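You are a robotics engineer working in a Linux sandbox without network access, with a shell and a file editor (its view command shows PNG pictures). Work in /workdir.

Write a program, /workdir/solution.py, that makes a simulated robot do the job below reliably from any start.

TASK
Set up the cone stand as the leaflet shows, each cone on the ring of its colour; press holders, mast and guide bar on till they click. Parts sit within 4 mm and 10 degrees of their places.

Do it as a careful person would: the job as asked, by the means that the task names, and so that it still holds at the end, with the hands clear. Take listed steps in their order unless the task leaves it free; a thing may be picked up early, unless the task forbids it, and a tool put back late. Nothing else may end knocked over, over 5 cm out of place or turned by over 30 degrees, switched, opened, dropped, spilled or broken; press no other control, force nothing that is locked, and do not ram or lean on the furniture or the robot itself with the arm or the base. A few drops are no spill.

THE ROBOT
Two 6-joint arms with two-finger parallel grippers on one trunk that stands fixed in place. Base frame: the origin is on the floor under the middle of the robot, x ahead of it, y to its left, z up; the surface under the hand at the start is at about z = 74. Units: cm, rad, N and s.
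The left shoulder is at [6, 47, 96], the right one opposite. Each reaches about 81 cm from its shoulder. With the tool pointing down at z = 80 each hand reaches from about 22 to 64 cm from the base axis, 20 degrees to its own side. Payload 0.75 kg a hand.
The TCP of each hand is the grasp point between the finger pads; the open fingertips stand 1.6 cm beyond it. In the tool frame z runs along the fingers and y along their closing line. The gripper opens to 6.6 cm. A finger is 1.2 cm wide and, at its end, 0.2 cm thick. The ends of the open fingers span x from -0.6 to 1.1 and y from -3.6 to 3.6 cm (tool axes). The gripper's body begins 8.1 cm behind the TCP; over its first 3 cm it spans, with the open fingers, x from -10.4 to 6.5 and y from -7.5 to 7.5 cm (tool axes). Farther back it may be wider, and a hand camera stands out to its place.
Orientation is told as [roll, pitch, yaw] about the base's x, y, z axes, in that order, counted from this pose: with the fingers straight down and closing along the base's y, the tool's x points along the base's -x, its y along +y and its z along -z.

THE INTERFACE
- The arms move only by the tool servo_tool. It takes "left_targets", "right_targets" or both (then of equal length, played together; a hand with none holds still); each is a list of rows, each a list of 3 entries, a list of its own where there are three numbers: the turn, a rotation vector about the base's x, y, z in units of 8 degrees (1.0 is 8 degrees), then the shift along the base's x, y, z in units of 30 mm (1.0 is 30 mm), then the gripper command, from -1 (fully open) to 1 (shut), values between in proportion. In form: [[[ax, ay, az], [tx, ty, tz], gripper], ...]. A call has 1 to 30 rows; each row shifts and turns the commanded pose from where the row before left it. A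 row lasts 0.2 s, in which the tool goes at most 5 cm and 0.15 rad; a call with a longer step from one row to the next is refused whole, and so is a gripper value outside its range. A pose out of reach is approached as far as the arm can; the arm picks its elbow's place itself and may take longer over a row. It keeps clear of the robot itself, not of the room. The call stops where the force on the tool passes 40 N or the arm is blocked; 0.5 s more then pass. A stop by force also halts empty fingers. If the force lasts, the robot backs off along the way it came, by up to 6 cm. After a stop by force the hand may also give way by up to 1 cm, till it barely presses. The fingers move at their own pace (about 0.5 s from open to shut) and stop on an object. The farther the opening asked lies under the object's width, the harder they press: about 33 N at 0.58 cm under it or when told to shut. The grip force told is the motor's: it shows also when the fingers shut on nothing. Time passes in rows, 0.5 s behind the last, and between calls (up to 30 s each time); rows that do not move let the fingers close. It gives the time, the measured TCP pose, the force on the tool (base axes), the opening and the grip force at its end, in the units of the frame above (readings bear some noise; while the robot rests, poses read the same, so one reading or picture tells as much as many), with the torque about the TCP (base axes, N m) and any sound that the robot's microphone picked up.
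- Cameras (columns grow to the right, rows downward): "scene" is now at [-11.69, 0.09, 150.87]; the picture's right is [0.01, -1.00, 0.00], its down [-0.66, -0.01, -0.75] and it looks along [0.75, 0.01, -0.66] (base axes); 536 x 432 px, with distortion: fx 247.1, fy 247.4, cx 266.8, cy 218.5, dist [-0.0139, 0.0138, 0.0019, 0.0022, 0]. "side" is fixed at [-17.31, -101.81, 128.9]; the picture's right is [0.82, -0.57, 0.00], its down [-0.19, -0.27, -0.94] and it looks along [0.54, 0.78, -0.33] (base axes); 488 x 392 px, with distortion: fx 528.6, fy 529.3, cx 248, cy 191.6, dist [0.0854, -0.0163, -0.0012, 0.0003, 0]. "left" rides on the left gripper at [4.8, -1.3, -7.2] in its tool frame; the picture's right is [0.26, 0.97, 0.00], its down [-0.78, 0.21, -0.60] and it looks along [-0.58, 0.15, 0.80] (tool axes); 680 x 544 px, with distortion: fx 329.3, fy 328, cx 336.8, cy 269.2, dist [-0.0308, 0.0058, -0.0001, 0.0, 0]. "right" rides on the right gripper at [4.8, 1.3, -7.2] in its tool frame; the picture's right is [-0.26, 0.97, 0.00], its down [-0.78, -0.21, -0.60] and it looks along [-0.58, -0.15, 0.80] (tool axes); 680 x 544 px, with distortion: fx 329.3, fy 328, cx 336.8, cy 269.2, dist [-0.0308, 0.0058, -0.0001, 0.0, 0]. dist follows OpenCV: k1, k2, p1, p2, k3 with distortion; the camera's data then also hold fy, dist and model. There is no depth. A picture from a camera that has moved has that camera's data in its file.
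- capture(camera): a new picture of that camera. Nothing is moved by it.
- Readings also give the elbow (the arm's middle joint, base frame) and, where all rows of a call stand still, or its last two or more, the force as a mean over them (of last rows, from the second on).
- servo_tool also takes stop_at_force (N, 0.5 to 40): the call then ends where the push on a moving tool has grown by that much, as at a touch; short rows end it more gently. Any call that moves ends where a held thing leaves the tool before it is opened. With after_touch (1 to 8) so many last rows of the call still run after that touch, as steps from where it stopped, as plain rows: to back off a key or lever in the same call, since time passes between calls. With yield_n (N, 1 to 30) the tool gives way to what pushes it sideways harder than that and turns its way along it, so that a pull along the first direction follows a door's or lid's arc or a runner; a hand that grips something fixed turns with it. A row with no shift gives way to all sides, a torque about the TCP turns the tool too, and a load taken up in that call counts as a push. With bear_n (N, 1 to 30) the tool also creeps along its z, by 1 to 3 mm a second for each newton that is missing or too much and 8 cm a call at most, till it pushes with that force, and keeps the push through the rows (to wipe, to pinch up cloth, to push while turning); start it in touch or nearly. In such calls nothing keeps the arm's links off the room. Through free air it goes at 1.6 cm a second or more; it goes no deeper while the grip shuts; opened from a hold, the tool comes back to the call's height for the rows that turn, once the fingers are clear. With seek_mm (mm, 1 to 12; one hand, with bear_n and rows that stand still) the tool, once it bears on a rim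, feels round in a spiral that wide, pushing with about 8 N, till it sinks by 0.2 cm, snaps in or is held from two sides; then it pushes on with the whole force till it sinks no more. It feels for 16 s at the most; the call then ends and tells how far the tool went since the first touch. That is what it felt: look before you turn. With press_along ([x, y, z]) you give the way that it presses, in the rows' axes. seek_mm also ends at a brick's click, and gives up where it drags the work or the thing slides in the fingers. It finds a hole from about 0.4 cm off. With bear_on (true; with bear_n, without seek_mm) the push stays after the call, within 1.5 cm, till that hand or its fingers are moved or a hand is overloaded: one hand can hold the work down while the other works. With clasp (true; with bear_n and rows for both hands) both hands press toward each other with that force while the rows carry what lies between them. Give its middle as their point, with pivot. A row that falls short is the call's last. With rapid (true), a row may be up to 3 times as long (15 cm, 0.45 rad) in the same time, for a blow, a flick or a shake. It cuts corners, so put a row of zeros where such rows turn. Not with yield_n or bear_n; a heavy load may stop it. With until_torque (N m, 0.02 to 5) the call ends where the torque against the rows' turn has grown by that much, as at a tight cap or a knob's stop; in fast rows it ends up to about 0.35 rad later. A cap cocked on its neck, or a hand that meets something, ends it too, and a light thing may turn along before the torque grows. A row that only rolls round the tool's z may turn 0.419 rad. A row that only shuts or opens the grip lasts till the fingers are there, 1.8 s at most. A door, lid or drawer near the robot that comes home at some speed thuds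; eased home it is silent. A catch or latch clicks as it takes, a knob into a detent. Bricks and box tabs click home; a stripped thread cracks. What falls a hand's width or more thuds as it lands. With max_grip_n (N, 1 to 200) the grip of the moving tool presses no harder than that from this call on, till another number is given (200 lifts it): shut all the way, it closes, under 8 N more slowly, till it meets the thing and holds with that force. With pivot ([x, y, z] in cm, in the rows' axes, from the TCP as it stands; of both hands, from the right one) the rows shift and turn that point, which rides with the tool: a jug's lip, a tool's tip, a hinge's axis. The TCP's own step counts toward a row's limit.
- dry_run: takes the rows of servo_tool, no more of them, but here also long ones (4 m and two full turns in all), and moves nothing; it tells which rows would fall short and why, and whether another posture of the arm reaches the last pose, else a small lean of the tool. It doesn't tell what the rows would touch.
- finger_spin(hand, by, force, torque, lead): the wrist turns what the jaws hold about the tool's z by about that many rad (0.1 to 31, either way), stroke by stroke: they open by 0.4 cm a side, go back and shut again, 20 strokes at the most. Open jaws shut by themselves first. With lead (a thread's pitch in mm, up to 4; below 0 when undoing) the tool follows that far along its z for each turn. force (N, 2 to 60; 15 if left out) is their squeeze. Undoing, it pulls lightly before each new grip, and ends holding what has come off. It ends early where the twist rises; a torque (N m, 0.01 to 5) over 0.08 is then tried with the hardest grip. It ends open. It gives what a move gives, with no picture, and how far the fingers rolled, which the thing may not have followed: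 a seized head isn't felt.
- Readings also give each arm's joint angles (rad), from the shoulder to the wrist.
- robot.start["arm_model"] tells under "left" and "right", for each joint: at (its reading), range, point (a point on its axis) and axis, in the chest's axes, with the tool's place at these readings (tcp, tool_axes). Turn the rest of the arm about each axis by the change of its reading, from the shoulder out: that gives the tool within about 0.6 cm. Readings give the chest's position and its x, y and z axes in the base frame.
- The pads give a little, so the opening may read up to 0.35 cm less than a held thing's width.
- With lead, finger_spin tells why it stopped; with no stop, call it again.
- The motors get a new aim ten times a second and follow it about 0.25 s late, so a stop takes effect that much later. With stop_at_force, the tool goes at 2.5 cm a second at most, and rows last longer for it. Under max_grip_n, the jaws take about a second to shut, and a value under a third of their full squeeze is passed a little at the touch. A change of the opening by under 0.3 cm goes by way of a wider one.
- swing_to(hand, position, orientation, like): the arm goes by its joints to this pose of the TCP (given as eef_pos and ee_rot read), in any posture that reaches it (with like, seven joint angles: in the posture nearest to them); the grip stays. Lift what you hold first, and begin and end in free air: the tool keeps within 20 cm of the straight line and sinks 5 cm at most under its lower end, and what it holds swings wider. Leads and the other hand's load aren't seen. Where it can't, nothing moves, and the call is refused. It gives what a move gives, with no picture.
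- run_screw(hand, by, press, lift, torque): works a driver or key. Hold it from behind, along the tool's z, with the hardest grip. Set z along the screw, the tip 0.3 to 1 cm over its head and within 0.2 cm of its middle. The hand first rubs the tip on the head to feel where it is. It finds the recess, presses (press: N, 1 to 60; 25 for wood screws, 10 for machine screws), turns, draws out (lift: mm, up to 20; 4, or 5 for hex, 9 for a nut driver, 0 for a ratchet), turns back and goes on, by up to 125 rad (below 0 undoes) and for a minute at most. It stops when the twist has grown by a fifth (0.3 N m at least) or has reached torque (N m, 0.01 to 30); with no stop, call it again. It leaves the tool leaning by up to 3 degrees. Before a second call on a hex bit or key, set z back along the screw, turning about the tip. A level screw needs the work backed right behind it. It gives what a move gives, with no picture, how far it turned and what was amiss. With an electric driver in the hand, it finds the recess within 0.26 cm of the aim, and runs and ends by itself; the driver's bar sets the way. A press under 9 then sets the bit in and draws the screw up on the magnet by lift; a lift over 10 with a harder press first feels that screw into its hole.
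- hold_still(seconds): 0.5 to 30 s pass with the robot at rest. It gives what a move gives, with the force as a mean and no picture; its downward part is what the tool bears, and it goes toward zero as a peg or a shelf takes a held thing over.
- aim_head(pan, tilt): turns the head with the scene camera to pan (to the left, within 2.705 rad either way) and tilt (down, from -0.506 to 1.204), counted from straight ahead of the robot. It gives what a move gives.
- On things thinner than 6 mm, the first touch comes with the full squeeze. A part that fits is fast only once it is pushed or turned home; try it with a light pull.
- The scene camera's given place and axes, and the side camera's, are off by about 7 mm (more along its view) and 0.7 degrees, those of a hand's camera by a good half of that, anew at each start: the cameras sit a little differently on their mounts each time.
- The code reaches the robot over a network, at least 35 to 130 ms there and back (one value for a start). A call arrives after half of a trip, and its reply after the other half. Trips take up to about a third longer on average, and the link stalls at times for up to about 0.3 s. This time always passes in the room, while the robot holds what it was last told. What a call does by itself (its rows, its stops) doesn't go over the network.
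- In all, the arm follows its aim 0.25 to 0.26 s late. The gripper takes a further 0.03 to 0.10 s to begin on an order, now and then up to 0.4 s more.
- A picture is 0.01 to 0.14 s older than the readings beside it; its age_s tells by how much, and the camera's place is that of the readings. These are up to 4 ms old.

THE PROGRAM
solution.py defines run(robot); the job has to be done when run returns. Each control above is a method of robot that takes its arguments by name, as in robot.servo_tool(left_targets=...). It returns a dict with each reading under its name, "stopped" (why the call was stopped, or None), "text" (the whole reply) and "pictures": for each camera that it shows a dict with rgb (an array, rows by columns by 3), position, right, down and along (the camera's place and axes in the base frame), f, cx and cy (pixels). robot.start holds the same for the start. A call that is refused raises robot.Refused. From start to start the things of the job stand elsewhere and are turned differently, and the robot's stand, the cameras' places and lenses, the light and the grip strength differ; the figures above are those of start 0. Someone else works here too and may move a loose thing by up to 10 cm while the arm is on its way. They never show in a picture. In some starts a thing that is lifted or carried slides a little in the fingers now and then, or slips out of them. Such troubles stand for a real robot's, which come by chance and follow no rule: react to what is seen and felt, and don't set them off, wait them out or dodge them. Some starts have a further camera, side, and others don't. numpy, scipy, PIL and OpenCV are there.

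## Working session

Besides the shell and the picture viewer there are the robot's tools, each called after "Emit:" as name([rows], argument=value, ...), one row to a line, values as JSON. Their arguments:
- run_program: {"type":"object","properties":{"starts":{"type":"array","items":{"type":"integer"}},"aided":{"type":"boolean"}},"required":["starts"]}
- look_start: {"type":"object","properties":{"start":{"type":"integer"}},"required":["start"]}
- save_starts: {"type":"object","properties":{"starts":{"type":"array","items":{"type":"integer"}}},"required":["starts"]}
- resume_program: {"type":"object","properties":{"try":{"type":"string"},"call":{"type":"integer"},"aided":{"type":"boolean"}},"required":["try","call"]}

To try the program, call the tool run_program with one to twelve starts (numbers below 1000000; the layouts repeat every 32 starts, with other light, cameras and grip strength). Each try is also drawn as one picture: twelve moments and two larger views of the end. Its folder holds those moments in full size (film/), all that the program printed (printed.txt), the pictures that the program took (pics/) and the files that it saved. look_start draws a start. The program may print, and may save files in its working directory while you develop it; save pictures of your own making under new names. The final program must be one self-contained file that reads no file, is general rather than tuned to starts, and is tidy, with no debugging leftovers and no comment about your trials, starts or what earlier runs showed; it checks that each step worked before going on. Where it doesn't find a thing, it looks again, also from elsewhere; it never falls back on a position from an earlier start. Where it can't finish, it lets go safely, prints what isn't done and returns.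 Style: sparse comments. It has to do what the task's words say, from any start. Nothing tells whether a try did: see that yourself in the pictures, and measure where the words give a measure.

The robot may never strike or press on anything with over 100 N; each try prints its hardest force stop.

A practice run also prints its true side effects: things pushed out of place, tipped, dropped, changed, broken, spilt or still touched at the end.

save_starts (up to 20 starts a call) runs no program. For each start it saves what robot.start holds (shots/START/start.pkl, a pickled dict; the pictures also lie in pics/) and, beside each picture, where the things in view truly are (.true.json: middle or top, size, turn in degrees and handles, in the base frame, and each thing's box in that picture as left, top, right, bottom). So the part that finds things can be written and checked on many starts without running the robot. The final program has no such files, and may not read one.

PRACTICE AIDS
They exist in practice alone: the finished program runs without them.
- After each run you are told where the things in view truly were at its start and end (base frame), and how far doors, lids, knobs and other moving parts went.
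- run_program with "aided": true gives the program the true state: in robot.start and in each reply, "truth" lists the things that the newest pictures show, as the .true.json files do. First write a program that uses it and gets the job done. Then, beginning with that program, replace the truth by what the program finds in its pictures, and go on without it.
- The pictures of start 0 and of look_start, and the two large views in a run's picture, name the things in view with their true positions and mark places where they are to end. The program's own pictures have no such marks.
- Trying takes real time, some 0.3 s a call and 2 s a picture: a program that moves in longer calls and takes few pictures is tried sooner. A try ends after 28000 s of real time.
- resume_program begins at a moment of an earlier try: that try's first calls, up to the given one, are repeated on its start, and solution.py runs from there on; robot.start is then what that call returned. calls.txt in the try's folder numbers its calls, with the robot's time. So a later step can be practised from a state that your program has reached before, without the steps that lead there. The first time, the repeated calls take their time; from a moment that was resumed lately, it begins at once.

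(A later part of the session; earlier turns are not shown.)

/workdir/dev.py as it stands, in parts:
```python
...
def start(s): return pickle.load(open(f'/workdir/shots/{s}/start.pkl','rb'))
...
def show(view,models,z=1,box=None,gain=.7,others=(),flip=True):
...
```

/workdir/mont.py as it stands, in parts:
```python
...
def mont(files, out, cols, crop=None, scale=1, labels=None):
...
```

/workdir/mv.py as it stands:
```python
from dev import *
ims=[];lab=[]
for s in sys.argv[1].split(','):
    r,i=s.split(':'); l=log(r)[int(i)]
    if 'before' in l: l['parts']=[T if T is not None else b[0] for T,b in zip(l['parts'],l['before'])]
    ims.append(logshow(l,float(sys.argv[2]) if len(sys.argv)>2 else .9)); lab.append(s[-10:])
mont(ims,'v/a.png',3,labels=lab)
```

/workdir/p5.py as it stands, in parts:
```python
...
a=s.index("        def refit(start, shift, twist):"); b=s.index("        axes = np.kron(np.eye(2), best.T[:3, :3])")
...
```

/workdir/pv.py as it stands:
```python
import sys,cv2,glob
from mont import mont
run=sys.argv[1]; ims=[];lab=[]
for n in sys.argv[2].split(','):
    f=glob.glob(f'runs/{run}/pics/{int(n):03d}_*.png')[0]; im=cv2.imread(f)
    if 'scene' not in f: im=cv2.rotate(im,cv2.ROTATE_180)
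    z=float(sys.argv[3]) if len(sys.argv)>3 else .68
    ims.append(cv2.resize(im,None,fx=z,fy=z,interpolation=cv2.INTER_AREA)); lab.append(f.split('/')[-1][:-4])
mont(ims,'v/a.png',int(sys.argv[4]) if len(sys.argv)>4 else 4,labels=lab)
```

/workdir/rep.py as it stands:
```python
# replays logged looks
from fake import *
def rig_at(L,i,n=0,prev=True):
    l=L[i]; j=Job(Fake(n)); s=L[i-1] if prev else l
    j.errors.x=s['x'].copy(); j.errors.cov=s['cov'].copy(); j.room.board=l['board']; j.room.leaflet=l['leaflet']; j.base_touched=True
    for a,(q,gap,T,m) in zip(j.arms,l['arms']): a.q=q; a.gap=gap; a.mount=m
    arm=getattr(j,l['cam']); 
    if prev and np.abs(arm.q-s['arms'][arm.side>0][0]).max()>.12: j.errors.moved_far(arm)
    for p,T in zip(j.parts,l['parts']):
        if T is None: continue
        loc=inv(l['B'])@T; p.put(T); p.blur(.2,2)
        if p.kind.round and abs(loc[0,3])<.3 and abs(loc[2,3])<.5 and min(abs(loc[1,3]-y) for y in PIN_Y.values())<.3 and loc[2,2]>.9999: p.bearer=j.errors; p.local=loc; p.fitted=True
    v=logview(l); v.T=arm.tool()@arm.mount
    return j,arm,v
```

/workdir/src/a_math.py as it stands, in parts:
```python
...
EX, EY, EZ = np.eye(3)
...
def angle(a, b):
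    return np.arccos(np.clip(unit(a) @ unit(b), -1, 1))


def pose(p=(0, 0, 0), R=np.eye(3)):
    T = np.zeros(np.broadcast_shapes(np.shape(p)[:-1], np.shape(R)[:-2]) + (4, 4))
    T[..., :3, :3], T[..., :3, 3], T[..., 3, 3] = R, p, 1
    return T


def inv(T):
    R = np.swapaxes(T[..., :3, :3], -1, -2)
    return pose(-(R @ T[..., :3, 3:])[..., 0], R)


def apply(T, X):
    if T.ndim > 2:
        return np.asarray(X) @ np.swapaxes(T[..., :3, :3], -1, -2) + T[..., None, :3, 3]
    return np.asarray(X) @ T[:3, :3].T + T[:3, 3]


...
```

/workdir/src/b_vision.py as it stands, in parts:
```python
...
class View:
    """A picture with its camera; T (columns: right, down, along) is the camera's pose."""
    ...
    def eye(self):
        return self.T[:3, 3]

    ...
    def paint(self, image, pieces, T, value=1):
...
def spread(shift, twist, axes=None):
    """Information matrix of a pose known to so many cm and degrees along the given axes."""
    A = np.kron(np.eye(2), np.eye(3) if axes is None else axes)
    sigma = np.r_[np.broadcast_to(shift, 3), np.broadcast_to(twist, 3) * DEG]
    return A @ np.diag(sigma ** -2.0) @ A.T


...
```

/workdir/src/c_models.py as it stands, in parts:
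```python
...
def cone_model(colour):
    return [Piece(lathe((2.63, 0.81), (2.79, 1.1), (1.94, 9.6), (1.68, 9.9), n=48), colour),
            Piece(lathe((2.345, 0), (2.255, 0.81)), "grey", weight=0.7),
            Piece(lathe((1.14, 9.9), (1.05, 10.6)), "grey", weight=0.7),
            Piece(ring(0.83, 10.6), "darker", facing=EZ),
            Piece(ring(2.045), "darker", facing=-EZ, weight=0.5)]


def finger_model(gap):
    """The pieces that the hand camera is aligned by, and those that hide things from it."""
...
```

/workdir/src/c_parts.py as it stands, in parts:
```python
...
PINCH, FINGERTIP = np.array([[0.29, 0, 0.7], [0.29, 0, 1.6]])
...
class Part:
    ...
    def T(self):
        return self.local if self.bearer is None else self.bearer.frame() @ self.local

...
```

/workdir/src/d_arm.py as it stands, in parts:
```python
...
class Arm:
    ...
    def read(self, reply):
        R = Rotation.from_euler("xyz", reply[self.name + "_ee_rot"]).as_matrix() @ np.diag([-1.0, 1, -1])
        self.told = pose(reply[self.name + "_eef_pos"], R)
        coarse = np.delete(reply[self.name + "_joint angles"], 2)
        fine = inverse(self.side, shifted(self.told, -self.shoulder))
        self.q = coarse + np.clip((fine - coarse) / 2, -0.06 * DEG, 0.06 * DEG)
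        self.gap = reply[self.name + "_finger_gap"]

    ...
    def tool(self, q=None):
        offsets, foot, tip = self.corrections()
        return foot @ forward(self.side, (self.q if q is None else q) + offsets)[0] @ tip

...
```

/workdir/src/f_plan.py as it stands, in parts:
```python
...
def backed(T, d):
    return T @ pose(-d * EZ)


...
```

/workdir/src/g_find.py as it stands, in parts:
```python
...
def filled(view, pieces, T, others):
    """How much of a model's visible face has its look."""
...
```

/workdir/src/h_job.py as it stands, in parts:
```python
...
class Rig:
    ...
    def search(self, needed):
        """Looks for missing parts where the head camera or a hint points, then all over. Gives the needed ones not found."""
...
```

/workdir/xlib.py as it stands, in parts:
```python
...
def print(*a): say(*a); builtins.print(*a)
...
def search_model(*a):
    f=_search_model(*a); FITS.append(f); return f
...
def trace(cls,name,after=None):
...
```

```bash
cd /workdir && grep -n -A26 "choose_grip the yellow" runs/032_start110/trace.txt | cut -c1-200; cat runs/031_start110/pics/220_left.json | cut -c1-700; sed -n '/^def rate_picks/,/^def shove_targets/p' src/f_plan.py
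```

```text
190:    choose_grip the yellow cone: 2.76 right pinch [0. 0. 5.] z [ 0.91  0.   -0.42] toolz [ 0.91  0.03 -0.42]
191-[180 t429 r541] take right the yellow cone
192-  look 43 right base True 0.04 0.1 yel+0.81 0.3s
193-        yel true [55.9, -14.7, 80.6] tilt 0/0 err [-0.06 -0.68 -0.03] base [58.0, 5.5] -90.0 err [ 0.05 -0.67]
194-    slide right: F [-0.3, 0.7, -1.2] gap 6.59
195-    slide right: F [-1.0, -0.7, -0.7] gap 6.59
196-    slide right: F [1.7, 0.8, -1.7] gap 4.81
197-  look 44 right base None 0.0 0.0 yel+0.74 0.3s
198-        yel true [56.0, -14.8, 84.9] tilt 0/0 err [-0.19 -0.65  0.11] base [58.0, 5.5] -90.0 err [ 0.05 -0.67]
199-[187 t442 r555] hand_over right the yellow cone
200-  look 45 right base True 0.03 0.0 yel+0.82 0.2s
201-        yel true [38.5, 11.7, 95.9] tilt 33/34 err [ 0.08 -0.4   0.03] base [58.0, 5.5] -90.0 err [ 0.05 -0.67]
202-[190 t451 r567] take left the yellow cone
203-  look 46 left base True 0.03 0.1 yel+0.78 0.4s
204-        yel true [38.5, 11.7, 96.0] tilt 33/34 err [ 0.08 -0.4   0.05] base [58.0, 5.5] -90.0 err [ 0.03 -0.65]
205-    slide left: F [-1.2, -0.7, -0.6] gap 6.6
206-    slide left: F [0.2, 0.7, -0.5] gap 6.6
207-    slide right: F [-1.1, -0.5, -1.0] gap 6.62
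208-  look 47 left base True 0.02 0.0 yel+0.84 mas+0.78 gui+0.97 0.5s
209-        yel true [38.5, 11.7, 96.0] tilt 33/34 err [ 0.11 -0.39  0.04] base [58.0, 5.5] -90.0 err [ 0.04 -0.65]
210-[198 t467 r588] insert left the yellow cone
211-  look 48 left base True 0.07 0.1 yel+0.85 mas+0.99 gui+0.95 1.8s
212-        yel true [58.0, 17.7, 89.0] tilt 1/1 err [ 0.12 -0.65 -0.01] base [58.0, 5.5] -90.0 err [-0.01 -0.63]
213-    slide left: F [-1.0, -0.1, -0.4] gap 4.06 off [ 0.06 -0.02  4.93] true [58.0, 17.5, 88.0] tilt 1/0 err [ 0.15 -0.66  0.01] base [58.0, 5.5] -90.0 err [-0.01 -0.63]
214-    lower left the yellow cone: F [0.2, -0.6, -0.5] gap 4.06 off [-0.32  0.16  3.08] true [57.8, 17.6, 86.2] tilt 2/2 err [ 0.12 -0.66 -0.04] base [58.0, 5.5] -90.0 err [-0.01 -0.63]
215-  look 49 left base True 0.04 0.1 yel+0.87 mas+1.00 gui+0.95 1.1s
216-        yel true [57.8, 17.6, 86.2] tilt 2/2 err [ 0.11 -0.67 -0.08] base [58.0, 5.5] -90.0 err [-0.   -0.61]
{"position": [39.87, 6.59, 105.24], "right": [0.9494, 0.2842, -0.1332], "down": [0.2444, -0.4028, 0.8821], "along": [0.1971, -0.8701, -0.4519], "f": 329.3, "cx": 336.8, "cy": 269.2, "fy": 328.0, "dist": [-0.0308, 0.0058, -0.0001, 0.0, 0], "model": "radial", "age_s": 0.053}
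def rate_picks(room, arm, part, without=()):
    """Scores, by grip and turn, for taking a part from where it lies."""
    kind, bodies = part.kind, room.bodies(without)
    tools = part.T @ kind.turns @ (kind.grips @ pose(-0.4 * ~kind.firm[:, None] * EZ))[:, None]
    scores = rate_stops(room, arm, tools, kind.wide, bodies, 4.5)
    if scores.max() < 0.7:
        scores = rate_stops(room, arm, tools, kind.wide, bodies, 4.5, slack=0.2) - 2
    return scores + kind.likings[:, None] / 2


def rate_seats(room, arm, part, seat, more=()):
    """Scores, by grip and turn, for lowering a part into a seat and letting go of it."""
    kind = part.kind
    bodies = room.bodies([part]) + [(kind.solids, seat), *more]
    scores = rate_stops(room, arm, seat @ kind.turns @ kind.grips[:, None], kind.narrow, bodies, kind.entry + 2.2, 4.5)
    return scores + np.where(kind.steady, kind.likings / 2, -np.inf)[:, None]


def best_turn(room, arm, part, seat):
    """The turn in which the part, as it is held now, goes best into the seat; None if in none."""
    kind = part.kind
    tools = seat @ kind.turns @ inv(part.local)
    for slack in (0, 0.2):
        scores = rate_stops(room, arm, tools, kind.narrow, room.bodies([part]), kind.entry + 2.2, 4.5, slack)
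        if np.isfinite(scores).any():
            return kind.turns[scores.argmax()]
    return None


def plan_handover(room, giver, part, held, wishes):
    """Where to hold a part out and how the other hand takes it: (score, giver's joints, grip, turn), or None.

    held is the giver's grip, wishes are scores for the taker's grips."""
    kind, taker = part.kind, giver.other
    turns = np.arange(0, len(kind.turns), 1 + kind.round)
    pairs = np.array([(g, t) for g, in best_first(wishes, 600 // len(turns)) for t in turns]).reshape(-1, 2)
    if not len(pairs):
        return None
    grips = kind.turns[pairs[:, 1]] @ kind.grips[pairs[:, 0]]
    mine, theirs = (hand_balls(arm.side, kind.wide) for arm in (giver, taker))
    gaps = np.min([apart(apply(backed(grips, d), theirs[:, :3]), theirs[:, 3] + theirs[:, 4],
                         apply(held, mine[:, :3]), mine[:, 3] + mine[:, 4]) for d in (0, 3)], 0)
    own = np.min([distances([(kind.solids, pose())], apply(backed(grips, d), theirs[:, :3]), 9) - theirs[:, 3] - theirs[:, 4]
                  for d in (0, 3)], (0, 2))
    worth = np.where((gaps > 0.5) & (own > 0.45), wishes[pairs[:, 0]] + np.minimum(gaps, 2.5) / 2, -np.inf)
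    chosen = [i for i, in best_first(worth, 60)]
    if not chosen:
        return None
    pairs, grips, worth = pairs[chosen], grips[chosen], worth[chosen]

    base = room.errors.frame()[:3, 3]
    spots = np.c_[room.random.uniform(max(base[0] - 21, 27), base[0] - 3, 2500), room.random.uniform(-14, 14, 2500),
                  room.random.uniform(90, 106, 2500)]
    R = Rotation.from_quat(room.random.normal(size=(2500, 4))).as_matrix()
    stations = pose(spots - R @ kind.middle, R)
    q = giver.solve(stations @ held)
    ease = np.minimum(giver.ease(q), giver.ease(giver.solve(backed(stations @ held, 5))))
    stations, q, ease, spots = (a[ease > 0.3] for a in (stations, q, ease, spots))
    if not len(q):
        return None
    bodies = room.bodies([part])
    clear = room.clearance(giver, q, kind.wide, bodies, held, kind.shell)
    tools = stations[:, None] @ grips
    taking = np.minimum(taker.ease(taker.solve(tools)), taker.ease(taker.solve(backed(tools, BACK))))
    eyes = (backed(tools, BACK) @ taker.mount)[..., :3, 3]
    sights = unit(tools[..., :3, 3] - eyes)
    behind = eyes[..., 0] + sights[..., 0] * (eyes[..., 2] - BOARD_Z) / np.maximum(-sights[..., 2], 0.01) - base[0]
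    before_wood = soft(-sights[..., 2], 0.2, 0.6) * soft(np.abs(behind + 7), 17, 10)
    scores = worth + taking + 0.8 * before_wood + (ease - spots[:, 2] / 20 + 4.5 - 0.15 * np.abs(q[:, 3]))[:, None]
    for s, g in best_first(np.where((taking > 0.3) & (clear > 2.2)[:, None], scores, -np.inf), 40):
        there = room.standing(giver, q[s])
        stops = taker.solve(np.array([backed(tools[s, g], d) for d in (0, 3, BACK)]))
        arms = apart(*(a[:, -11:] if a.ndim > 1 else a[-11:] for a in taker.balls(stops, kind.wide)), *there)
        if np.ptp(stops, axis=0).max() < 0.7 and arms.min() > 1.5 \
                and room.clearance(taker, stops, kind.wide, bodies).min() > 2:
            return scores[s, g], q[s], pairs[g, 0], pairs[g, 1]
    return None


def plan_rests(room, arm, part, taker, lean):
    """Poses, best first, in which the held part can be put down in a free place, within the taker's reach."""
    kind, count = part.kind, 6000
    rests = np.array([R for R, _ in kind.rests if abs(R[2, 2]) > 0.99 or abs(R[2, 2]) < 0.3])
    upright = rests[:, 2, 2] > 0.99
    spin = room.random.integers(2, size=count) * np.pi if kind is BAR_KIND else room.random.uniform(0, 2 * np.pi, count)
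    odds = np.where(upright, 1 / max(upright.sum(), 1), 0.5 / len(rests))
    R = rests[room.random.choice(len(rests), count, p=odds / odds.sum())] @ about(2, spin)
    R = Rotation.from_rotvec(lean * unit(room.random.normal(size=(count, 3)))).as_matrix() @ R
    T = pose(apply(room.board, room.random.uniform([-14, -42, 0], [14, 42, 0], (count, 3))) - R @ kind.middle, R)
    P = apply(T, np.concatenate([piece.points[::2] for piece in part.pieces]))
    T[:, 2, 3] += room.ground(P[:, 0]) - P[..., 2].min(1)
    T = T[arm.ease(arm.solve(T @ inv(part.local))) > 0.1][:700]
    if not len(T):
        return []
    P = apply(T, kind.shell[:, :3])
    level = np.ptp([room.ground(P + d) for d in ring(1.5, n=4)], axis=(0, 2)) == 0
    free = distances(room.obstacles([part]), P, 5).min(1)
    scores = rate_stops(room, arm, T @ inv(part.local), kind.narrow, room.bodies([part]), 4, 4.5)
    far = np.maximum(np.linalg.norm(P.mean(1) - taker.shoulder, axis=1) - 58, 0)
    scores = np.where(level & (free > 2.8), scores + free / 3 + 2 * T[:, 2, 2] - far / 4, -np.inf)
    return [T[i] for i, in best_first(scores, 14)]


def shove_targets(room, arms, part):
```

```bash
cd /workdir && grep -n "BACK =" src/*.py; sed -n '/^class Arm/,$p' src/d_arm.py
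```

```text
src/f_plan.py:5:BACK = 7.0
class Arm:
    """One arm. Joint angles are as read; poses are true ones, by errors learnt from views of the base."""

    def __init__(self, robot, name, errors):
        self.robot, self.name, self.side = robot, name, 1 if name == "right" else -1
        self.shoulder = np.array(robot.start["chest position"], float) + [5.99, -47.0 * self.side, 0]
        self.errors, self.slots = errors, np.arange(20) + (23 if self.side > 0 else 3)
        self.sag, self.play = SAG, PLAY
        self.drive_cov = np.diag(np.r_[UNSURE_COMMAND, JITTER, 0.25 * PLAY]) ** 2
        self.opening = OPEN
        self.heard = []
        self.read(robot.start)
        self.aim = self.q.copy()
        self.gain = 1.0
        self.mount = self.other = self.load = self.stopped = None

    def read(self, reply):
        R = Rotation.from_euler("xyz", reply[self.name + "_ee_rot"]).as_matrix() @ np.diag([-1.0, 1, -1])
        self.told = pose(reply[self.name + "_eef_pos"], R)
        coarse = np.delete(reply[self.name + "_joint angles"], 2)
        fine = inverse(self.side, shifted(self.told, -self.shoulder))
        self.q = coarse + np.clip((fine - coarse) / 2, -0.06 * DEG, 0.06 * DEG)
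        self.gap = reply[self.name + "_finger_gap"]

    @property
    def span(self):
        return max(self.gap, self.opening)

    def corrections(self):
        e = self.errors.x[self.slots]
        return e[:6], pose(self.shoulder + e[6:9], turn(np.r_[e[9:11], 0])), pose(e[11:14] + e[14:17], turn(e[17:]))

    def tool(self, q=None):
        offsets, foot, tip = self.corrections()
        return foot @ forward(self.side, (self.q if q is None else q) + offsets)[0] @ tip

    frame = tool

    def solve(self, T):
        offsets, foot, tip = self.corrections()
        return inverse(self.side, inv(foot) @ T @ inv(tip)) - offsets

    def ease(self, q):
        """How far (1 at most) joint angles are from a limit, a straight elbow and a straight wrist."""
        true = q + self.corrections()[0]
        room = np.minimum(np.minimum(q, true) - LOWEST, HIGHEST - q)
        return np.minimum(room.min(-1) / 0.35, 1)

    def balls(self, q, gap, grip=None, shell=None):
        """Centres (poses, balls, 3) and radii of the balls that fill the arm and what it carries."""
        offsets, foot, _ = self.corrections()
        T, hand = self.tool(q), hand_balls(self.side, gap)
        points, radii = hand[:, :3], hand[:, 3] + hand[:, 4]
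        if shell is not None:
            points, radii = np.r_[points, apply(inv(grip), shell[:, :3])], np.r_[radii, shell[:, 3]]
        elbow = apply(foot, forward(self.side, q + offsets)[1])
        wrist = T[:, :3, 3] - HAND * T[:, :3, 2]
        links = [elbow + k * (wrist - elbow) for k in np.linspace(0, 0.85, 6)] + [(elbow + foot[:3, 3]) / 2]
        return np.concatenate([apply(T, points), np.stack(links, 1)], 1), np.r_[radii, 6.5, 6.5, 5, 4.5, 4.5, 4.5, 5]

    def cover(self):
        """Pieces, in the tool frame, that may hide things from the other hand's camera."""
        return finger_model(self.gap)[1] + HAND_BODY

    def commanded(self, q):
        """The poses to command so that the joints, sagging under the hand's weight, come to rest at q."""
        height = lambda q: forward(self.side, q)[0][..., 2, :] @ [0, 0, -10, 1]
        levers = (height(q)[:, None] - height(q[:, None] + 1e-4 * np.eye(6))) * 1e4
        return forward(self.side, q - self.sag - SAG_BY_LEVER * levers)[0]

    def rows_for(self, aims, opening):
        rows, last = [], self.aim
        for aim in aims:
            for parts in range(1, 40):
                T = self.commanded(np.linspace(last, aim, parts + 1))
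                steps = np.array([between(a, b) for a, b in zip(T, T[1:])])
                if (np.linalg.norm(steps.reshape(-1, 2, 3), axis=2) < [4.6, 0.14]).all():
                    break
            for step, q in zip(steps, np.linspace(last, aim, parts + 1)[1:]):
                rows.append(([list(step[3:] / (8 * DEG)), list(step[:3] / 3), 1 - opening / (OPEN / 2)], q))
            last = aim
        return rows

    def send(self, aims):
        """Plays joint aims. False if the arm was stopped or fell short."""
        rows = self.rows_for(aims, self.opening)
        for first in range(0, len(rows), 30):
            part = rows[first:first + 30]
            reply = self.robot.servo_tool(**{self.name + "_targets": [row for row, _ in part]})
            self.hear(reply)
            self.aim = part[-1][1]
            self.stopped = reply["stopped"]
            if self.stopped or any("out of reach" in key for key in reply):
                self.hear(self.robot.hold_still(seconds=1.5))
                self.aim = self.q.copy()
                self.drive_cov[:6, :6] += np.diag(UNSURE_COMMAND) ** 2
                return False
        return True

    def hear(self, reply):
        self.read(reply)
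        self.other.read(reply)
        self.heard += [str(reply["heard"])] if reply.get("heard") else []

    def follow(self, path, free=True):
        """Moves through joint waypoints, aiming past them by each joint's play, and eases off at the end."""
        aims, last, start, way = [], self.q, self.q, np.zeros(6)
        for q in path:
            way = np.where(np.abs(q - last) > JITTER / 3, np.sign(q - last), way)
            if not aims:
                aims.append(last + way * self.play)
            aims.append(q + way * self.play)
            last = q
        resting = (way == 0) * np.clip(self.aim - start, -2 * JITTER, 2 * JITTER)
        if not self.send(np.array(aims + [aims[-1], aims[-1], last]) + resting):
            return False
        travel = np.abs(self.q - start).max()
        self.drive_cov += np.diag(np.r_[np.zeros(6), JITTER * (0.1 + 0.4 * travel), PLAY * (0.01 + 0.05 * travel)]) ** 2
        if free and way.any():
            self.learn_drive(self.q - last, way)
        return True

    def learn_drive(self, miss, way):
        """A Kalman step for where the commanded pose truly stands, and for each joint's sag and play."""
        command = np.linalg.solve(self.jacobian(self.tool()[:3, 3]), block_diag(np.eye(3), self.told[:3, :3]))
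        H = np.c_[command, np.eye(6), -np.diag(way)][way != 0]
        miss, weight = miss[way != 0], np.linalg.inv(H @ self.drive_cov @ H.T + np.diag(JITTER[way != 0]) ** 2)
        if miss @ weight @ miss > 60:
            self.drive_cov[:6, :6] += np.diag(UNSURE_COMMAND) ** 2
            return
        gain = self.drive_cov @ H.T @ weight
        offset, sag, play = (gain @ miss).reshape(3, 6)
        self.aim, self.sag = self.aim + command @ offset + sag, self.sag + sag
        self.play = np.clip(self.play + play, 0, 2 * DEG)
        self.drive_cov = self.drive_cov - gain @ H @ self.drive_cov

    def jacobian(self, point):
        """How a point that rides with the hand shifts and turns with each joint."""
        T = pose(point)
        moved = self.tool(self.q + 1e-5 * np.eye(6)) @ inv(self.tool()) @ T
        return np.stack([between(T, M) for M in moved], 1) * 1e5

    def push(self, q, force, point):
        """Aims so far past the joints q that the hand, if held up there, bears straight down on the point."""
        strain = self.jacobian(point)[2] * -force / 100 / STIFFNESS
        aim = q + strain + np.clip(2 * strain, -self.play, self.play)
        return self.send(list(np.linspace(self.aim, aim, 4)[1:]) + [aim] * 3)

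    def line(self, goal, pace, start=None):
        """Joint waypoints along the straight way to a pose, pace cm apart."""
        start = self.tool() if start is None else start
        way = between(start, goal)
        count = int(max(np.linalg.norm(way[:3]) / pace, np.linalg.norm(way[3:]) / (0.04 * pace))) + 1
        return self.solve(np.array([nudge(start, way * k / count) for k in range(1, count + 1)]))

    def settle(self, goal, within, tries=3):
        """Corrects the hand's place till the readings show it there; gives what is left (cm)."""
        for left in range(tries, -1, -1):
            miss = between(self.tool(), goal)
            miss = np.linalg.norm(miss[:3]) + 6 * np.linalg.norm(miss[3:])
            if miss < within or not left or not self.follow([self.solve(goal)]):
                return miss

    def grip(self, opening):
        self.opening = opening
        self.send([self.aim] * 3)

    def capture(self):
        view = View(self.robot.capture(camera=self.name)["pictures"][self.name], self.gain)
        view.T = self.mount
        view.paint(view.blocked, finger_model(self.gap)[1], np.eye(4))
        view.blocked = cv2.dilate(view.blocked, np.ones((7, 7), np.uint8))
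        view.T = self.tool() @ self.mount
        return view
```

```bash
cd /workdir && cat > q5.py <<'EOF'
from rep import *
L=log('032_start110'); l=L[44]
M={'left':l['arms'][0][3],'right':l['arms'][1][3]}
s=L[3]
NOM={h:None for h in M}
def nominal(h):
    st=start(14); v=View(st['pictures'][h]); return inv(rdT(st,h))@v.read
def load(n,h,gap):
    p=json.load(open(f'runs/031_start110/pics/{n:03d}_{h}.json')); p['rgb']=cv2.imread(f'runs/031_start110/pics/{n:03d}_{h}.png')[...,::-1].copy()
    g=[x['gain'] for x in L[20:] if x['cam']==h][0]
    v=View(p,g); tool=v.read@inv(nominal(h)); v.T=M[h]; v.paint(v.blocked,finger_model(gap)[1],np.eye(4)); v.blocked=cv2.dilate(v.blocked,np.ones((7,7),np.uint8)); v.T=tool@M[h]; return v,tool
cone=cone_model('yellow')
v0,t0=load(210,'right',6.6); true=pose([55.9,-14.7,75.3]); 
f=search_model(v0,cone,true,spread(1.5,5),[],40); print('first',f.support,f.T[:3,3]); g=inv(f.T)@backed(t0,-7); print('grip pinch',apply(g,PINCH),'z',g[:3,2],'x',g[:3,0])
local=inv(g); ims=[show(v0,[(cone,f.T)],.6)]
for n in (215,218,221,224,228,231,234,239,242,245,248):
    v,t=load(n,'right',4.3); T=t@local
    f=search_model(v,cone,T,spread(.6,8),[],20); gg=inv(f.T)@t
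    print(n,'tool',t[:3,3],'z',t[:3,2],'fit',round(f.support,2),f.count,'pinch',apply(gg,PINCH),'slant',np.degrees(angle(gg[:3,2],-EZ)).round(),'cone mid',apply(f.T,[0,0,5.3]),'axis',f.T[:3,2],'fill',filled(v,cone,f.T,[]))
    if n in(215,218,239): ims.append(show(v,[(cone,f.T)],.6))
    if n in (218,224,231):
        vl,tl=load({218:220,224:227,231:233}[n],'left',6.6); gl=inv(f.T)@backed(tl,-7); print('   left goal pinch',apply(gl,PINCH),'z',gl[:3,2],'x',gl[:3,0]); ims.append(show(vl,[(cone,f.T)],.6))
mont(ims,'v/a.png',4)
EOF
python3 q5.py 2>&1 | tail -20 | cut -c1-220
```

```text
first 0.8160377358490566 [ 56.18 -14.99  75.29]
grip pinch [-0.26  0.01  4.76] z [ 0.39  0.82 -0.41] x [-0.2  -0.36 -0.91]
215 tool [ 56.18 -15.32  85.65] z [ 0.4   0.82 -0.42] fit 0.13 21 pinch [-0.5  0.2  5.2] slant 66.0 cone mid [ 56.9  -15.07  85.17] axis [ 0.05 -0.01  1.  ] fill 0.39911348
218 tool [41.2  -1.99 93.64] z [0.03 0.88 0.48] fit 0.14 22 pinch [-0.52  0.36  5.2 ] slant 65.0 cone mid [41.8  -1.34 93.62] axis [ 0.14 -0.8   0.58] fill 0.34924322
   left goal pinch [-0.99 -1.14  7.89] z [-0.33 -0.93 -0.15] x [ 0.13  0.11 -0.99]
221 tool [41.22 -1.98 93.76] z [0.03 0.88 0.48] fit 0.14 21 pinch [-0.49  0.39  5.26] slant 65.0 cone mid [41.79 -1.3  93.67] axis [ 0.13 -0.8   0.58] fill 0.33247054
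224 tool [41.04 -6.28 96.52] z [-0.32  0.89  0.31] fit 0.12 19 pinch [-0.47  0.38  5.22] slant 65.0 cone mid [40.97 -5.54 96.09] axis [ 0.85 -0.32  0.42] fill 0.3535853
   left goal pinch [-0.66 -1.59  6.29] z [-0.34 -0.94 -0.09] x [ 0.13  0.05 -0.99]
228 tool [41.07 -6.23 96.67] z [-0.32  0.89  0.31] fit 0.1 18 pinch [-0.58  0.23  4.94] slant 66.0 cone mid [41.25 -5.41 96.45] axis [ 0.85 -0.31  0.43] fill 0.40214807
231 tool [41.99  2.16 99.23] z [-0.09  0.94  0.34] fit 0.15 21 pinch [-0.47  0.41  5.33] slant 65.0 cone mid [42.47  2.9  98.98] axis [ 0.19 -0.69  0.7 ] fill 0.32481554
   left goal pinch [-1.34 -0.82  7.3 ] z [-0.33 -0.93 -0.15] x [ 0.15  0.1  -0.98]
234 tool [41.98  2.18 99.31] z [-0.09  0.94  0.34] fit 0.14 20 pinch [-0.48  0.41  5.33] slant 65.0 cone mid [42.47  2.92 99.07] axis [ 0.19 -0.69  0.7 ] fill 0.32680777
239 tool [41.46 -9.95 85.76] z [ 0.85 -0.32 -0.42] fit 0.1 18 pinch [-0.55  0.3   5.08] slant 65.0 cone mid [ 41.71 -10.72  85.43] axis [-0. -0.  1.] fill 0.42821327
242 tool [42.72 -9.66 85.7 ] z [ 0.87 -0.3  -0.38] fit 0.08 15 pinch [-0.59  0.22  4.95] slant 65.0 cone mid [ 43.07 -10.43  85.53] axis [-0.03  0.04  1.  ] fill 0.40601915
245 tool [42.29 -9.52 85.69] z [ 0.8  -0.43 -0.42] fit 0.08 16 pinch [-0.69  0.    4.88] slant 67.0 cone mid [ 42.72 -10.45  85.53] axis [ 0.02 -0.03  1.  ] fill 0.42649353
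248 tool [42.62 -9.11 85.67] z [ 0.81 -0.43 -0.4 ] fit 0.08 16 pinch [-0.61  0.16  4.82] slant 66.0 cone mid [42.91 -9.94 85.64] axis [0.01 0.05 1.  ] fill 0.40802753
```

View /workdir/v/a.png

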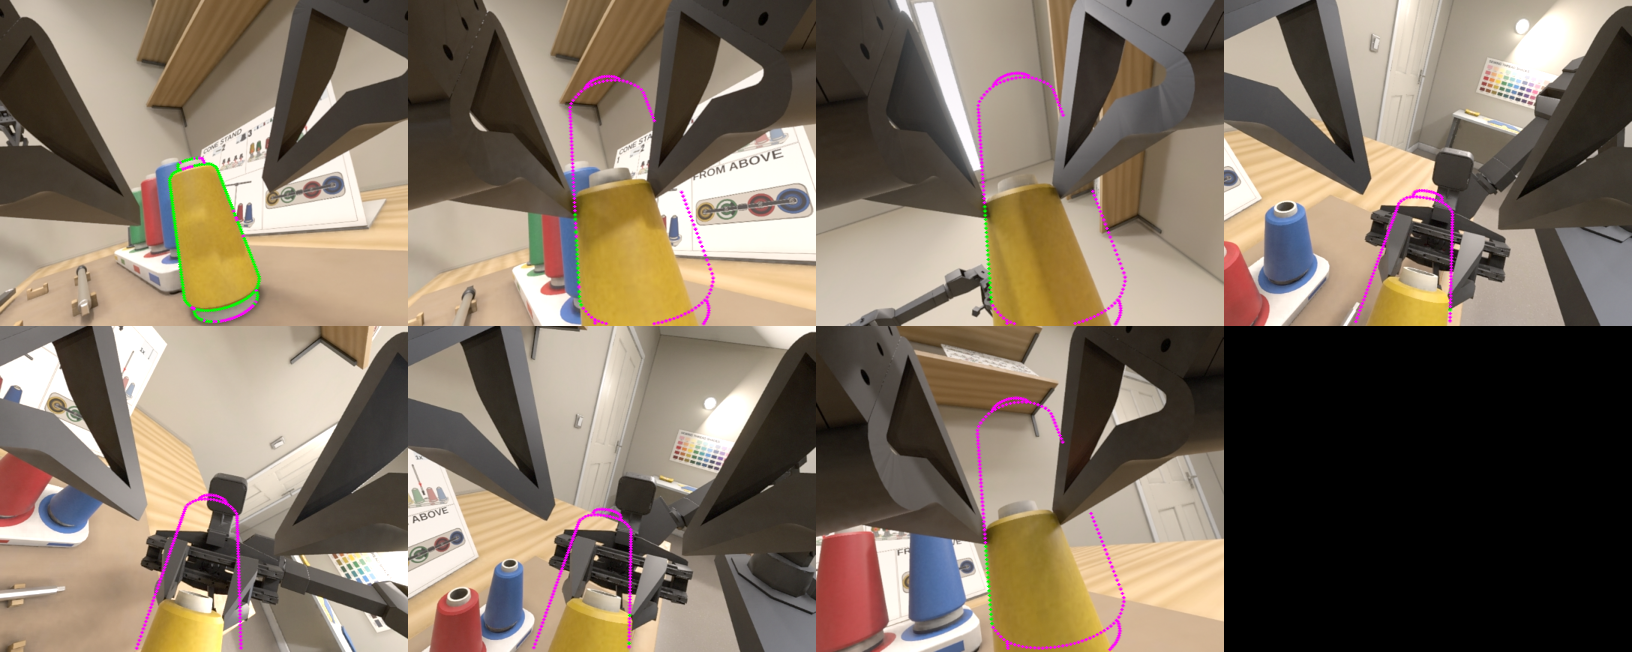

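```bash
cd /workdir && ls runs/031_start102/pics | grep png | tr '\n' ' ' | sed 's/.png//g'; echo; cat > q6.py <<'EOF'
import glob,re,collections
C=collections.Counter()
for f in sorted(glob.glob('runs/02[4-9]*/trace.txt')+glob.glob('runs/03*/trace.txt')):
    L=open(f).read().split('\n'); hand=None; 
    for i,l in enumerate(L):
        m=re.search(r'\] (take|insert|hand_over|set_down) (left|right) (a holder|the (\w+))',l)
        if m and m[1]!='take':
            nm=(m[4] or 'hol')[:3]
            k=max(k for k in range(i) if L[k].startswith('  look'))
            if f' {m[2]} ' in L[k]:
                r=re.findall(nm+r'([+-])(\d\.\d\d)',L[k]); e=re.search(r'tilt (\d+)/(\d+) err \[(.*?)\]',L[k+1])
                key='cone' if nm in('red','yel','gre','blu') else nm
                st='none' if not r else '+' if any(a=='+' for a,_ in r) else '-'
                C[key,st]+=1
                if st=='-': print(f.split('/')[1],L[k][:70],e and e[0],'|',m[1])
print(sorted(C.items()))
EOF
python3 q6.py | cut -c1-170 | tail -30
```

```text
000_left 000_right 000_scene 000_side 005_scene 008_left 011_left 016_right 019_right 023_scene 025_right 028_right 031_right 036_left 039_left 043_right 049_right 053_right 058_right 070_left 076_left 079_left 083_left 094_right 100_right 104_right 111_right 121_left 127_left 129_left 134_left 146_right 151_right 155_right 167_right 169_right 173_right 179_right 183_scene 185_left 190_left 193_left 197_left 202_left 206_left 211_left 213_left 216_right 222_right 228_right 232_right 237_right 240_right 245_right 247_right 249_left 256_left 259_left 263_left 269_left 272_left 279_left 282_left 285_right 291_right 296_right 298_left 301_left 303_left 309_left 319_right 324_right 328_right 330_left 336_left 342_left 344_right 346_right 348_right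 352_right 362_scene 365_left 367_left 370_right 372_right 
024_start1   look 36 left base True 0.01 0.1 blu-0.36 2.1s tilt 1/0 err [ 0.19  0.24 -0.05] | hand_over
024_start1   look 48 left base True 0.02 0.1 yel-0.40 2.3s tilt 90/90 err [ 0.19  0.35 -0.08] | insert
024_start17   look 32 left base True 0.02 0.1 blu-0.40 mas+0.68 2.6s tilt 0/1 err [-0.41 -0.21 -0.04] | insert
024_start29   look 48 left base True 0.01 0.1 yel-0.27 gui+0.78 2.6s tilt 109/112 err [ 0.01  0.54 -0.05] | insert
024_start8   look 51 left base None 0.0 0.0 yel-0.32 2.2s tilt 110/110 err [ 0.02  0.34 -0.02] | insert
025_start13   look 32 left base None 0.0 0.0 blu-0.49 1.9s tilt 0/0 err [ 0.13  0.23 -0.03] | insert
025_start13   look 38 left base None 0.0 0.0 gre-0.49 2.4s tilt 0/0 err [ 0.28  0.32 -0.05] | insert
025_start13   look 44 left base True 0.07 0.3 yel-0.34 2.4s tilt 0/1 err [ 0.27  0.26 -0.04] | insert
025_start21   look 40 left base None 0.0 0.0 blu-0.31 1.9s tilt 0/3 err [-0.2  -0.73  0.08] | hand_over
025_start24   look 35 left base None 0.0 0.0 blu-0.30 1.8s tilt 0/0 err [ 0.55 -0.03  0.11] | insert
025_start3   look 51 left base None 0.0 0.0 gre-0.46 mas+0.91 gui-0.49 3.2s tilt 0/0 err [ 0.36 -0.55  0.03] | insert
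027_start44   look 45 left base None 0.0 0.0 blu-0.27 2.0s tilt 1/8 err [ 0.72 -0.12 -0.01] | hand_over
027_start47   look 33 left base False 0.0 0.0 gre+0.84 blu-0.40 gui+0.67 4.2s tilt 1/1 err [ 0.44  0.5  -0.03] | insert
027_start48   look 27 left base True 0.05 0.2 blu-0.39 mas+1.00 gui+0.73 2.9s tilt 0/1 err [0.48 0.3  0.08] | insert
027_start54   look 48 left base True 0.11 0.1 blu-0.41 3.3s tilt 0/0 err [ 0.61 -0.39  0.03] | hand_over
027_start55   look 30 left base False 0.0 0.0 blu-0.43 mas+1.00 gui-0.45 3.8s tilt 0/0 err [ 0.68 -0.4   0.04] | insert
027_start59   look 38 left base None 0.0 0.0 gre-0.34 2.3s tilt 0/0 err [ 0.33 -0.28 -0.05] | insert
027_start62   look 33 left base False 0.0 0.0 gre+0.65 blu-0.50 mas+1.00 gui+0.69  tilt 1/0 err [0.36 0.28 0.02] | insert
028_start88   look 29 left base None 0.0 0.0 blu-0.42 1.9s tilt 1/1 err [-0.03 -0.11  0.07] | insert
030_start14   look 27 right base None 0.0 0.0 hol-0.46 red+0.97 3.2s tilt 21/18 err [-0.28 -0.45 -0.14] | insert
030_start2   look 37 left base None 0.0 0.0 gre-0.35 blu+0.75 4.4s tilt 0/0 err [ 0.38 -0.14  0.06] | insert
030_start2   look 51 left base True 0.04 0.0 blu-0.31 4.3s tilt 0/2 err [ 0.49 -0.3   0.13] | hand_over
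030_start6   look 40 left base True 0.03 0.1 gre-0.43 3.1s tilt 0/1 err [ 0.48  0.08 -0.04] | insert
032_start102   look 32 left base True 0.06 0.1 gre-0.34 1.9s tilt 0/1 err [ 0.08 -0.26  0.1 ] | insert
[(('cone', '+'), 263), (('cone', '-'), 23), (('gui', '+'), 113), (('hol', '+'), 245), (('hol', '-'), 1), (('mas', '+'), 111)]
```

```bash
cd /workdir && python3 mv.py 024_start1:36,024_start29:48,025_start13:38,027_start44:45,032_start102:32,030_start2:51 2>&1 | tail -2; cp v/a.png v/b.png; python3 pv.py 031_start102 151,155,167,169,173,179 0.6 3; sed -n '/^def cone_model/,/^HOLDER/p' src/c_models.py
```

```text
def cone_model(colour):
    return [Piece(lathe((2.63, 0.81), (2.79, 1.1), (1.94, 9.6), (1.68, 9.9), n=48), colour),
            Piece(lathe((2.345, 0), (2.255, 0.81)), "grey", weight=0.7),
            Piece(lathe((1.14, 9.9), (1.05, 10.6)), "grey", weight=0.7),
            Piece(ring(0.83, 10.6), "darker", facing=EZ),
            Piece(ring(2.045), "darker", facing=-EZ, weight=0.5)]


def finger_model(gap):
    """The pieces that the hand camera is aligned by, and those that hide things from it."""
    tip = block((-0.198, 0.782), (0, 0.204), [1.59])
    root = np.array([[-2.58, 0.653, -5], [1.606, 1.972, -2.5], [1.606, 0.41, -2.5]])
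    seam = (0.96 * root + 0.04 * root.mean(0))[:, None] + 0.1 * np.r_[np.eye(3), -np.eye(3)]
    whole = np.r_[tip, block((-3.0, 2.3), (0.75, 3.0), [-6]), block((-1.7, 1.606), [1.972], [-2.5])]
    heel = np.r_[block((-3.0, 3.1), (0.65, 2.8), (-5.1, -7.5)), block([2.0], (0.5, 2.65), [-3.9])]
    edges, cover = [], []
    for side in (1, -1):
        place = lambda X: (X.reshape(-1, 3) + [0, gap / 2, 0]) * [1, side, 1]
        edges += [Piece(place(np.r_[tip, root]), "black"), Piece(place(seam), "black", edges=False)]
        cover += [Piece(place(whole), "any"), Piece(place(heel), "any")]
    return edges, cover


def find_mount(view, tool, gap):
    """The hand camera's true pose in the tool frame, from the outline of the fingers."""
    view.T = inv(tool) @ view.read
    edges, _ = finger_model(gap)
    prior = spread((0.25, 0.25, 0.6), 0.3, view.T[:3, :3])
    best = Fit(np.eye(4), prior)
    for along in (0, -0.6, 0.6, -1.2, 1.2, -1.8, 1.8):
        T = best_shift(view, edges, pose(along * view.T[:3, 2]), (), 36)
        fit = fit_model(view, edges, T, prior, reaches=(16, 10, 6, 3, 2, 2), centre=np.eye(4))
        best = max(best, fit, key=lambda f: f.support)
        if best.support > 0.9:
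            break
    return inv(best.T) @ view.T, best.support
```

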